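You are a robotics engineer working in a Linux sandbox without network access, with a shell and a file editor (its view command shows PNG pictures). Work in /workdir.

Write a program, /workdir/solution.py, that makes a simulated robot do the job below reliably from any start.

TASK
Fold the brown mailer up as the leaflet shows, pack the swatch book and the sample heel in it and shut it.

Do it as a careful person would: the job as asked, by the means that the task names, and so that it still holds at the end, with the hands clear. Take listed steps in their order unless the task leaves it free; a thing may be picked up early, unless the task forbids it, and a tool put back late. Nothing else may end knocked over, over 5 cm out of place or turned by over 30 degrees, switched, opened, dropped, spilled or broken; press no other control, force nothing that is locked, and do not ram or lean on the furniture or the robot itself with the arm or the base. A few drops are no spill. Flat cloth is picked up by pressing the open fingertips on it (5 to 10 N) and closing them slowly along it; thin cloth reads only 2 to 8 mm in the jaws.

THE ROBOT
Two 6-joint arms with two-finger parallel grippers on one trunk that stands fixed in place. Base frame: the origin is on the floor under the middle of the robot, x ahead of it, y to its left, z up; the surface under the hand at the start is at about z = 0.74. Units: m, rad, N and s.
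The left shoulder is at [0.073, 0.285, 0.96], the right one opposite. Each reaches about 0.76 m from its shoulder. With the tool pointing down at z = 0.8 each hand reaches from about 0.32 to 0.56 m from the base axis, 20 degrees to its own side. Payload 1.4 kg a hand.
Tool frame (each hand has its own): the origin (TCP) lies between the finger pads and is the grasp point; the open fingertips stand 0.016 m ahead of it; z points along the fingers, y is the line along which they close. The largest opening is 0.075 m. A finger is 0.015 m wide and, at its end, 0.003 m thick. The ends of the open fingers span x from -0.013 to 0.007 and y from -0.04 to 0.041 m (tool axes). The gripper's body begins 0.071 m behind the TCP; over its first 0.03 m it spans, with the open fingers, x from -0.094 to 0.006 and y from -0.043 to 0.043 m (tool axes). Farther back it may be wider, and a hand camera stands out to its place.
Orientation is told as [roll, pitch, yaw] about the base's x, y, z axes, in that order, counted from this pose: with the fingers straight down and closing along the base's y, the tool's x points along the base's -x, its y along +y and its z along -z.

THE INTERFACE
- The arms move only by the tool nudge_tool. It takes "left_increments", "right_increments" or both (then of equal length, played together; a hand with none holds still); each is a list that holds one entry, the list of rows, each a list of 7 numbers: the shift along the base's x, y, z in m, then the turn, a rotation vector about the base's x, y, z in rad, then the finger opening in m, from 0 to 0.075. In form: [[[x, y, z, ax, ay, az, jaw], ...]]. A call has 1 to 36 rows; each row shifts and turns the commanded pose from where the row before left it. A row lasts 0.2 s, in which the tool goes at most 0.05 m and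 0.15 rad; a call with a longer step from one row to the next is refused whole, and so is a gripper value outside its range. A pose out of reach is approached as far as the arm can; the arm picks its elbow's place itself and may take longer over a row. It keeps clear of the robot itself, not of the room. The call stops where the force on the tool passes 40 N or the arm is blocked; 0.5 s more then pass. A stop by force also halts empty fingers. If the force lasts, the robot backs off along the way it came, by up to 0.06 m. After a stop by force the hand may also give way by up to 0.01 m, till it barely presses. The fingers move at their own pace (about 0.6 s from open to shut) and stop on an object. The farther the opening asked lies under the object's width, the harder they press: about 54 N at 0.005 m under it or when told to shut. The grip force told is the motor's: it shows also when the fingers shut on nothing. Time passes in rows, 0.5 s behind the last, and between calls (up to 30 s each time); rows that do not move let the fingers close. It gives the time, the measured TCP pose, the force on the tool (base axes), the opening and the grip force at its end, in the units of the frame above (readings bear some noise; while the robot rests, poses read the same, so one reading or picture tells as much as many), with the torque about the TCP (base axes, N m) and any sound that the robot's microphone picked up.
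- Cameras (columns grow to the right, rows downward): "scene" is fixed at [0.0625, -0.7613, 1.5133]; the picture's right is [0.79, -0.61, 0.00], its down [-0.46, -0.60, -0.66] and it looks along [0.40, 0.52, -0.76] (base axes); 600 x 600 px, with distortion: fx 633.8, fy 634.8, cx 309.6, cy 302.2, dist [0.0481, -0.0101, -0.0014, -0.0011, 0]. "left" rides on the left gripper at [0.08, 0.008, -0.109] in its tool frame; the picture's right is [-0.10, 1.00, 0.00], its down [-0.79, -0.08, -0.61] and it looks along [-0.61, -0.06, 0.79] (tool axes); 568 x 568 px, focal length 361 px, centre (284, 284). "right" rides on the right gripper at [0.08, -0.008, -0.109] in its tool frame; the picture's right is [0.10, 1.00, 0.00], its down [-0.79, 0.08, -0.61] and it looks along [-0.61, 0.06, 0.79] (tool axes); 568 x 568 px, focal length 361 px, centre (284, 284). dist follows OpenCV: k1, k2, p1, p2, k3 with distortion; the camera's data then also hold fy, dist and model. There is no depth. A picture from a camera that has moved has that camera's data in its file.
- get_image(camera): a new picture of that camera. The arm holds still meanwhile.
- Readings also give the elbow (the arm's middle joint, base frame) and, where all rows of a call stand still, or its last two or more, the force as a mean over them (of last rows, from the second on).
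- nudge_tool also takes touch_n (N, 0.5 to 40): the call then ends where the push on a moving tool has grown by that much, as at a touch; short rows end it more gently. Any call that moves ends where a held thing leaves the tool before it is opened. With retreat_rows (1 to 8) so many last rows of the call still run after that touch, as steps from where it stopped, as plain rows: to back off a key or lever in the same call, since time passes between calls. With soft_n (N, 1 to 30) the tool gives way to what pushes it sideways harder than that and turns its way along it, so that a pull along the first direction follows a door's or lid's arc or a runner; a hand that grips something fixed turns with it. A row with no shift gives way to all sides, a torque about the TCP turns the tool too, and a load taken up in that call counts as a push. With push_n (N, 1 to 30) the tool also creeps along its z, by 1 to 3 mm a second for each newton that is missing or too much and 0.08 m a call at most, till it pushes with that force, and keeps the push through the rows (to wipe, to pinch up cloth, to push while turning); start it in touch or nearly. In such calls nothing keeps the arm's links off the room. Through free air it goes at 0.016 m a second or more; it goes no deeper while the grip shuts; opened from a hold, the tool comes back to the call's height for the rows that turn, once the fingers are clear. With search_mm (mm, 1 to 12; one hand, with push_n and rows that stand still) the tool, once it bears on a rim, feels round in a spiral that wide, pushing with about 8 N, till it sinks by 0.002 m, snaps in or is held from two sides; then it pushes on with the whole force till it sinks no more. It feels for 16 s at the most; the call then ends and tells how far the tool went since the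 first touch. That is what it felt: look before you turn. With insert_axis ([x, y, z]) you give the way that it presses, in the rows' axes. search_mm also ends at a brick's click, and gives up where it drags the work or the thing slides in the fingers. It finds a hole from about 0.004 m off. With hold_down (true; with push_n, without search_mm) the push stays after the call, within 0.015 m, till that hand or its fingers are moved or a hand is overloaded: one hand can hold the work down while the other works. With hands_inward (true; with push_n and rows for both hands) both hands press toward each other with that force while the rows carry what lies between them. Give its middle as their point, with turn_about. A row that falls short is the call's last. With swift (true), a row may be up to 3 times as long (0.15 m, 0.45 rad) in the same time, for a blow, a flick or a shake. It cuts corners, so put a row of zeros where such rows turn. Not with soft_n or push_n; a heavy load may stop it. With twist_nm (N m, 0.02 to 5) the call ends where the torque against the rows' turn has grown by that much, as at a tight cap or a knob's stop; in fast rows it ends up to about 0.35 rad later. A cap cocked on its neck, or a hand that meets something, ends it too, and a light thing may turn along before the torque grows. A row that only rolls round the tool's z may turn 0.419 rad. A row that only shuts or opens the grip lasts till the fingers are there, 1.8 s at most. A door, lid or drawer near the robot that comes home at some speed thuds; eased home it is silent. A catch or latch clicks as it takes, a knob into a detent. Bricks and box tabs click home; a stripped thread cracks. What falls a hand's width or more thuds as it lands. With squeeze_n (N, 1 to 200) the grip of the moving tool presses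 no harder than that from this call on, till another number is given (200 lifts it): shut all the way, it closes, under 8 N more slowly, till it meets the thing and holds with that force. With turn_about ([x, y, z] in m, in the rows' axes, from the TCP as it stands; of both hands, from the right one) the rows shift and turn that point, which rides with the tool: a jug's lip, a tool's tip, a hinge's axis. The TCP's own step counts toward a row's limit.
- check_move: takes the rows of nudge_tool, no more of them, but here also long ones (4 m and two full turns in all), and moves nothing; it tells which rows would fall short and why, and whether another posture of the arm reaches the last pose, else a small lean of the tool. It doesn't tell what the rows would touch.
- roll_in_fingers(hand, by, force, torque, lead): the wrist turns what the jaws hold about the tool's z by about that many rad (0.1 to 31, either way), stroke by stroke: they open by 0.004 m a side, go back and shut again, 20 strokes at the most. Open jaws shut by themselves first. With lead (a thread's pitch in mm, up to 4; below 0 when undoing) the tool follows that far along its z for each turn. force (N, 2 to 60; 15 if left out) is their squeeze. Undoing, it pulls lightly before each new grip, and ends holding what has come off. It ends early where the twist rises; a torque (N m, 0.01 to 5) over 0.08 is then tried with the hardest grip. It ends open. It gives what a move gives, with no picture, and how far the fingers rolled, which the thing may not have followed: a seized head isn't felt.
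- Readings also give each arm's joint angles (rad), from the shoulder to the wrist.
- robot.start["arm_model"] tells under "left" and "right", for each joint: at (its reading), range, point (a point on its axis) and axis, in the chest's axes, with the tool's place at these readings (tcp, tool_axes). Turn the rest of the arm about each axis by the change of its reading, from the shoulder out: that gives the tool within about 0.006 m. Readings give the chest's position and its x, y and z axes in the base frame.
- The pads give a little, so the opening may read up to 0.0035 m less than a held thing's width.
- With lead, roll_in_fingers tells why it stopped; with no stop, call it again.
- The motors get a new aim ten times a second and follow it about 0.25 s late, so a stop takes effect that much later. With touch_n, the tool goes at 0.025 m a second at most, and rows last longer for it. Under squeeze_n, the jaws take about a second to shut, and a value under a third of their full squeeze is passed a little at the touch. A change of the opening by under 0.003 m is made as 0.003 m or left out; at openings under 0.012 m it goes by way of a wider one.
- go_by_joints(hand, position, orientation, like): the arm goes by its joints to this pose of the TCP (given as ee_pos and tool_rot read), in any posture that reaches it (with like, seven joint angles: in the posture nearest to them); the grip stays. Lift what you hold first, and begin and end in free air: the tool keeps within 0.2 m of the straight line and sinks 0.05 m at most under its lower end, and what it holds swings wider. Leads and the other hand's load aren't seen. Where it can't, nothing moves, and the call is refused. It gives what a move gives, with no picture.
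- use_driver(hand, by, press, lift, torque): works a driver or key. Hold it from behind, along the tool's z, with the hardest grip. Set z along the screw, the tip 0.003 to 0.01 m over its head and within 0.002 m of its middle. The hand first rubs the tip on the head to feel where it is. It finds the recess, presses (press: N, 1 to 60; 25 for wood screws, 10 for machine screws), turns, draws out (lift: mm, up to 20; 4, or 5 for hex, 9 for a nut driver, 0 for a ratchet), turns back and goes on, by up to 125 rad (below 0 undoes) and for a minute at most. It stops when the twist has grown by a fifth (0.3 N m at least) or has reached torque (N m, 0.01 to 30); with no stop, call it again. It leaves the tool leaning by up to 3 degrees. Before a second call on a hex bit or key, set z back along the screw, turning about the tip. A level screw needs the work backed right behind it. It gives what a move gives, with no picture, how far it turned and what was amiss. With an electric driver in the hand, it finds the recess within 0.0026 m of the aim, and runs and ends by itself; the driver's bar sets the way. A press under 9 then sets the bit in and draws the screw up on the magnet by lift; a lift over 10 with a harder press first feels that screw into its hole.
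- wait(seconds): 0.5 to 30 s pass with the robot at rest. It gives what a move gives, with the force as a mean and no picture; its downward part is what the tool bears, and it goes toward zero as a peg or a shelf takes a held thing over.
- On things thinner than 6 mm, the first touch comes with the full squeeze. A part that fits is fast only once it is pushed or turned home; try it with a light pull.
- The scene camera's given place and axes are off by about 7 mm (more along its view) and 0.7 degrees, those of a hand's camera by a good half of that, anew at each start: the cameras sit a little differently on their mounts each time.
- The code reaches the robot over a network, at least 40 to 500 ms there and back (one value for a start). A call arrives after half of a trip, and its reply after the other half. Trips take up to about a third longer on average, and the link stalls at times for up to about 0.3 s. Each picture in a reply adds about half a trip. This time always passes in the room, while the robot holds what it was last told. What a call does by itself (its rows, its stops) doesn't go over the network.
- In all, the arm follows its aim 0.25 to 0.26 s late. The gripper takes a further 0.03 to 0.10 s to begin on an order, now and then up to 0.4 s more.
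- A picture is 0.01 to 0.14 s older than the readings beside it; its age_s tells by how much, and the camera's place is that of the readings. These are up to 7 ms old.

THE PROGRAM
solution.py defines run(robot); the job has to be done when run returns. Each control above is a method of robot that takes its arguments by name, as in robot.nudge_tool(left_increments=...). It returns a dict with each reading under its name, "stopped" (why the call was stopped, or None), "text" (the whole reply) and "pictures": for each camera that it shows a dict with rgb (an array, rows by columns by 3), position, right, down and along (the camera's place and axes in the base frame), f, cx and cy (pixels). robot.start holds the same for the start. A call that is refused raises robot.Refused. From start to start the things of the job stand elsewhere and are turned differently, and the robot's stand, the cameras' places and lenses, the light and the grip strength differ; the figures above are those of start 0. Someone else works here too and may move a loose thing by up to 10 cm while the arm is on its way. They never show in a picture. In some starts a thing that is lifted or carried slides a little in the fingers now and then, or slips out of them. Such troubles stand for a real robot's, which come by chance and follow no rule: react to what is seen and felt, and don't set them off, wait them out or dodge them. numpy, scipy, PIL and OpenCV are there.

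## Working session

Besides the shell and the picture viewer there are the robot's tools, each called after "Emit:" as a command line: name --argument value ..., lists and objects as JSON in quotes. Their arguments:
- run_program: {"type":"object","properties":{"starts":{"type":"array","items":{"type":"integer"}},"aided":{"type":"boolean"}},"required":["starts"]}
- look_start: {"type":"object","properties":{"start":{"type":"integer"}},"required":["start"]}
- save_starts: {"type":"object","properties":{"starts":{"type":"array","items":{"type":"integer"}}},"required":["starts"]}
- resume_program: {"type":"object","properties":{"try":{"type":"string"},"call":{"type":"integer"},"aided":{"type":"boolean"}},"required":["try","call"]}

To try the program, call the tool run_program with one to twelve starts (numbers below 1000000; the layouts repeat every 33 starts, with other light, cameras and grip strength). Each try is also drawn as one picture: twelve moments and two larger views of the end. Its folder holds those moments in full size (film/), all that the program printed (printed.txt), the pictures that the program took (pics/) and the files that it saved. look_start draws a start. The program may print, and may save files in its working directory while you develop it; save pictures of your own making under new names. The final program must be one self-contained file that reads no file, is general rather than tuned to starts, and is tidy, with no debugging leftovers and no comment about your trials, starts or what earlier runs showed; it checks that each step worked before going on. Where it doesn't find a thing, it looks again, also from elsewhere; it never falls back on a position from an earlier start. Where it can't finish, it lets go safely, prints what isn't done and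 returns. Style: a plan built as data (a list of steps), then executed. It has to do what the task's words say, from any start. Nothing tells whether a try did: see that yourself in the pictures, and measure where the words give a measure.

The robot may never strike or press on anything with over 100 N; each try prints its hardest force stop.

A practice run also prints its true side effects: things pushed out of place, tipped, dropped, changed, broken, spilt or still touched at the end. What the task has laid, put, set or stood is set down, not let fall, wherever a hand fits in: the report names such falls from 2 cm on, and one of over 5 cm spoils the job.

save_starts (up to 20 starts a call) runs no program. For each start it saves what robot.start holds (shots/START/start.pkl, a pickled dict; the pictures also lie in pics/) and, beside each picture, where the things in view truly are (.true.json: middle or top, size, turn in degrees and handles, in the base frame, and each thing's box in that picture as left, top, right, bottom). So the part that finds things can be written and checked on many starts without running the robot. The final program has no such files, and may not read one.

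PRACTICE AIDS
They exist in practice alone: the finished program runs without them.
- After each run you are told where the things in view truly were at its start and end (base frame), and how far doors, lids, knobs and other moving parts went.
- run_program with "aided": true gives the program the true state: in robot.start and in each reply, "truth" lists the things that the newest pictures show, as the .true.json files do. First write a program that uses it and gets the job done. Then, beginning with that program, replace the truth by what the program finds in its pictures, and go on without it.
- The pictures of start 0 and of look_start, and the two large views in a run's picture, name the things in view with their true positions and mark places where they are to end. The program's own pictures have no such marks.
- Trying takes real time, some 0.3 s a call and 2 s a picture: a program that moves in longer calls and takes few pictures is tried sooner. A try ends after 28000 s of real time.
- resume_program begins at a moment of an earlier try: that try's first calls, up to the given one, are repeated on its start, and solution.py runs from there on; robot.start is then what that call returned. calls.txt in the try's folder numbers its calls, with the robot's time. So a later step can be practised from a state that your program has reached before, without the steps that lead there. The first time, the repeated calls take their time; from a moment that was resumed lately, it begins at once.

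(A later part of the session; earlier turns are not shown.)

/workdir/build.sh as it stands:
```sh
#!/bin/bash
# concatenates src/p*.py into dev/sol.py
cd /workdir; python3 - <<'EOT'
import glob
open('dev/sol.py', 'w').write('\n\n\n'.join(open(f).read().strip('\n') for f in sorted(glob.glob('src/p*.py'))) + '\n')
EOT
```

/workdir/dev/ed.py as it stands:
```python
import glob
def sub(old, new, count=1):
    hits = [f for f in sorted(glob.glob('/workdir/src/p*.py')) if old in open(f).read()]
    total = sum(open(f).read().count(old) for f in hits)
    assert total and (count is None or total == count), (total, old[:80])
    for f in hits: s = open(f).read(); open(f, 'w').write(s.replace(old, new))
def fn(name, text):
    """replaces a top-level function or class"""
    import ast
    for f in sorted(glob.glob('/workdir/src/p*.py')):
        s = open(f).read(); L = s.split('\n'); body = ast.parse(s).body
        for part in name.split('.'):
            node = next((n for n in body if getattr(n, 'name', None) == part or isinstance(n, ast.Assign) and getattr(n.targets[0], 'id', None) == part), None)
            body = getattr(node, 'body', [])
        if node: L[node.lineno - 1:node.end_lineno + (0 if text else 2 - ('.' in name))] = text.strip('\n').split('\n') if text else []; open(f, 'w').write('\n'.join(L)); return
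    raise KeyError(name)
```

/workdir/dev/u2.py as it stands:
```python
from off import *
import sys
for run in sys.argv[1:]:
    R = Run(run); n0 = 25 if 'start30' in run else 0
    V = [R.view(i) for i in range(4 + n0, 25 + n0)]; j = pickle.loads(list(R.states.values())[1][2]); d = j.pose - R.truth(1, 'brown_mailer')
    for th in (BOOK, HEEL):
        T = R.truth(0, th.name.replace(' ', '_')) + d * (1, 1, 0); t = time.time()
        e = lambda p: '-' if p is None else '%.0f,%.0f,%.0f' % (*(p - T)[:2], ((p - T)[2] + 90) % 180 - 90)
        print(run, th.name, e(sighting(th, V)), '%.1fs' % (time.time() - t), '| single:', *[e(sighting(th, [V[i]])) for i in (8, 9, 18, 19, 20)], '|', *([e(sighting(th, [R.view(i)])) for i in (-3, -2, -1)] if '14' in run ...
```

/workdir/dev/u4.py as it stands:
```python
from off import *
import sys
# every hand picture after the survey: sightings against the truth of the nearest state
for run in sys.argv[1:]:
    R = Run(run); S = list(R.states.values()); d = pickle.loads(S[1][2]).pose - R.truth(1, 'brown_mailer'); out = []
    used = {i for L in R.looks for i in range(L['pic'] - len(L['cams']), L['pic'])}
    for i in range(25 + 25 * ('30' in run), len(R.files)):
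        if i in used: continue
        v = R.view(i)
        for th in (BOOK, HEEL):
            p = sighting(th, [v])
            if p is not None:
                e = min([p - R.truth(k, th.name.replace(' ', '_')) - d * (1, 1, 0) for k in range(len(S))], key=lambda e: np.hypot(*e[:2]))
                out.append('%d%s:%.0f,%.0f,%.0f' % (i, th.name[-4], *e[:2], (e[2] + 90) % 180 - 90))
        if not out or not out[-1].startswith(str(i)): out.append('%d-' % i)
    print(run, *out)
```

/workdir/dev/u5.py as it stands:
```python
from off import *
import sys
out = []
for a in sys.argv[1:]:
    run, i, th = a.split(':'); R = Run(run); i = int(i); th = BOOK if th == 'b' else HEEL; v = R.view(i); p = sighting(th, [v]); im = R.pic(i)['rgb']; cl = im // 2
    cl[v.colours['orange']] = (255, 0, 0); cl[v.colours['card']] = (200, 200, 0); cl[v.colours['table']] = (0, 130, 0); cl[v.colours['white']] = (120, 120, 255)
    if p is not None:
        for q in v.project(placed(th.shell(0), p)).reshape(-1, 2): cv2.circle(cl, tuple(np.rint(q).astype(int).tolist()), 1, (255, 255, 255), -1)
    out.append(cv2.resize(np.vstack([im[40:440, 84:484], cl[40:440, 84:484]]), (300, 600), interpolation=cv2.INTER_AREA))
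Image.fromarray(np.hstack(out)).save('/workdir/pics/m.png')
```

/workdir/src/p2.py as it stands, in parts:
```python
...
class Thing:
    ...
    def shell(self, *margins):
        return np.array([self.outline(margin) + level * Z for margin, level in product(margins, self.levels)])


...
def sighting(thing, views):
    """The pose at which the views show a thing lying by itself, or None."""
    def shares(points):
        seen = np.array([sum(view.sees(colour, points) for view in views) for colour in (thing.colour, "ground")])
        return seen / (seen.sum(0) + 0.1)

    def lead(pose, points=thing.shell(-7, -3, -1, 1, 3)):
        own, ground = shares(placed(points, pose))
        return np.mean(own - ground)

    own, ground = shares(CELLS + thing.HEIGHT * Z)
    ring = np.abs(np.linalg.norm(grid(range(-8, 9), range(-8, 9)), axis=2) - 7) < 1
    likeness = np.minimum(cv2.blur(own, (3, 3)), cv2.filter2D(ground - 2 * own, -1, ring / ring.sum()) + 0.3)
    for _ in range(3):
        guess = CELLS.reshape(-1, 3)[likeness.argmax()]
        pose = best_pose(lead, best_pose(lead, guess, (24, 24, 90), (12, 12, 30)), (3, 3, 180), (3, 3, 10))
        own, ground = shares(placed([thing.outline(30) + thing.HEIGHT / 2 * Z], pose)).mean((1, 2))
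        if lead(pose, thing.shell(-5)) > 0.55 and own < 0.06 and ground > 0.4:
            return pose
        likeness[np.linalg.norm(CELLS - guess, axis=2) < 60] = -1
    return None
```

View /workdir/pics/m.png

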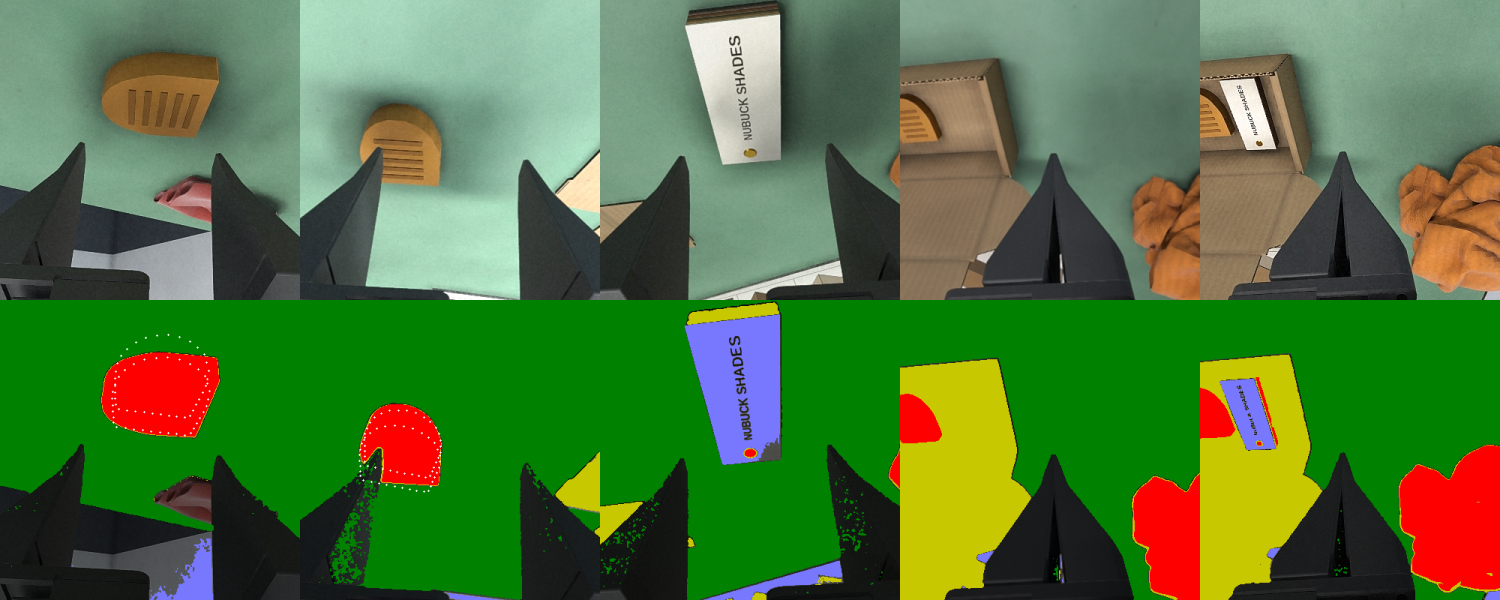

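```bash
cd /workdir/dev; python3 - <<'EOT'
from ed import *
sub("thing.shell(-7, -3, -1, 1, 3)", "thing.shell(-8, -4, -2, -1, 0)")
sub("np.minimum(cv2.blur(own, (3, 3)), cv2.filter2D(ground - 2 * own, -1, ring / ring.sum()) + 0.3)", "cv2.blur(own, (5, 5)) * cv2.filter2D(ground - 2 * own, -1, ring / ring.sum())")
EOT
cd ..; ./build.sh; cd dev; python3 u2.py 093_start{1,3,5,14,20,30};python3 u4.py 093_start{1,3,5,14,30}; python3 u5.py 093_start1:122:h 093_start1:129:b 093_start30:154:h 093_start30:161:b 093_start14:29:h
```

```text
093_start1 swatch book -3,1,1 1.3s | single: -3,6,0 - - - -3,-2,-3 |
093_start1 sample heel 1,1,-1 1.3s | single: - - - 2,-3,-1 1,-1,-3 |
093_start3 swatch book 1,1,0 1.2s | single: 0,5,0 -9,6,1 - - - |
093_start3 sample heel 0,2,-6 1.4s | single: - - - - 0,-4,-83 |
093_start5 swatch book -2,-2,-0 1.4s | single: - -6,4,-0 - 419,-353,-49 - |
093_start5 sample heel 1,0,-5 1.5s | single: - - - -2,-4,-4 - |
093_start14 swatch book 2,-0,2 1.4s | single: - - - - 3,-0,-2 |
093_start14 sample heel -3,-1,6 1.4s | single: - - -4,-5,6 - -2,-0,-2 | -0,-8,-3 -2,-8,-7 -2,-9,2
093_start20 swatch book -2,1,1 1.2s | single: -3,4,1 -9,7,1 - - -2,-0,1 |
093_start20 sample heel 5,5,-0 1.3s | single: - - - - 4,4,7 |
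093_start30 swatch book - 3.9s | single: -5,9,1 - - - - |
093_start30 sample heel 9,-3,-86 1.4s | single: - - - 6,-5,5 7,5,73 |
093_start1 25b:-4,4,-1 26b:-7,4,-1 26h:134,304,-4 119h:1,-1,-1 122h:3,5,-2 123h:-2,5,2 124b:-9,7,0 125- 126b:-10,5,0 129- 130b:-3,4,0 130h:-2,4,-0 131- 132-
093_start3 25b:-3,5,0 26b:-4,5,1 119h:-2,-3,-2 122h:2,4,-1 123h:-2,4,-1 124b:-6,4,1 125b:0,-3,1 126b:-3,5,1 129b:-1,0,-1 130b:0,3,1 130h:-3,4,-1 131- 132-
093_start5 25b:-3,0,0 26b:-3,4,0 120h:-2,-6,3 123- 124h:-1,2,1 125b:-6,5,1 126b:-0,-2,0 127b:-2,5,1 130- 131b:0,1,0 131h:-1,1,0 132h:92,348,60 133-
093_start14 25b:-2,3,-0 26b:-2,3,0 27h:-0,-8,-3 28h:-2,-8,-7 29h:-2,-9,2
093_start30 50b:-7,4,1 51- 151h:1,-8,0 154- 155h:-1,8,2 156- 157h:-1,1,1 158- 161b:439,-498,-44 162b:-3,7,1 162h:-1,8,4 163- 164b:-2,-1,2 164h:-1,1,0
```

View /workdir/pics/m.png

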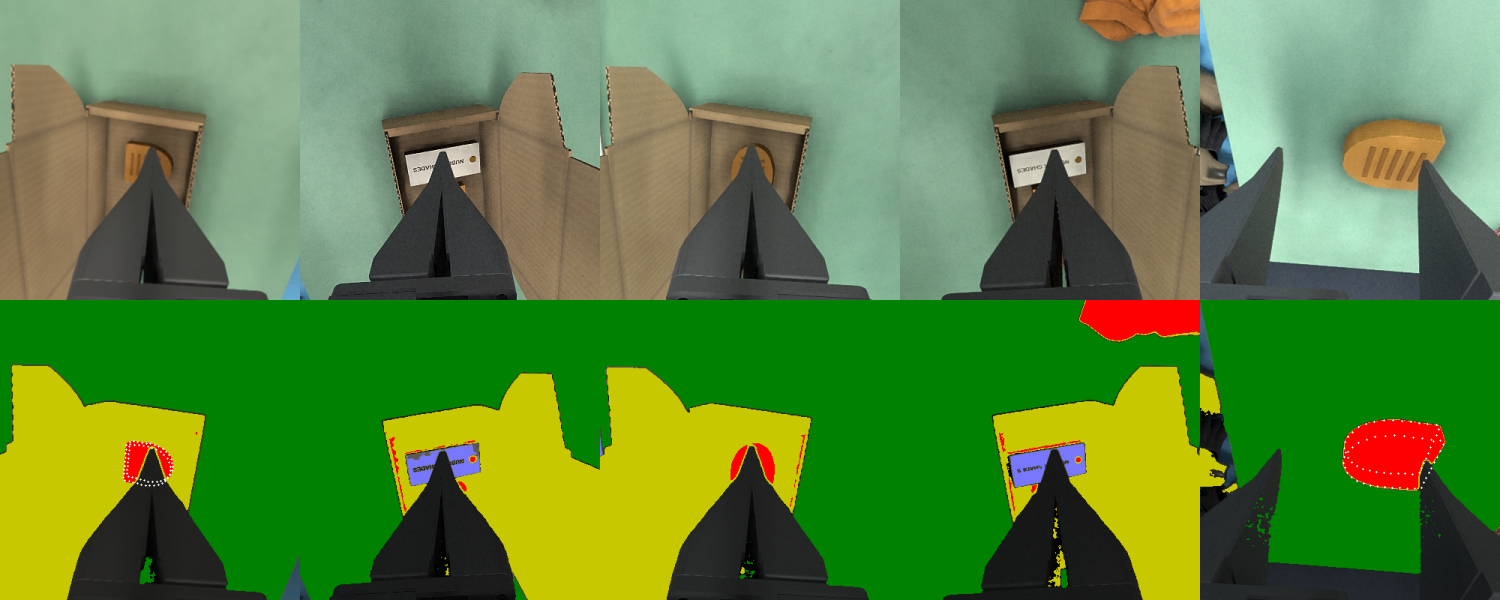

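```bash
cd /workdir && wc -l src/*.py
```

```text
  274 src/p1.py
  298 src/p2.py
  101 src/p3.py
  148 src/p4.py
  175 src/p5.py
  302 src/p6.py
  106 src/p7.py
 1404 total
```

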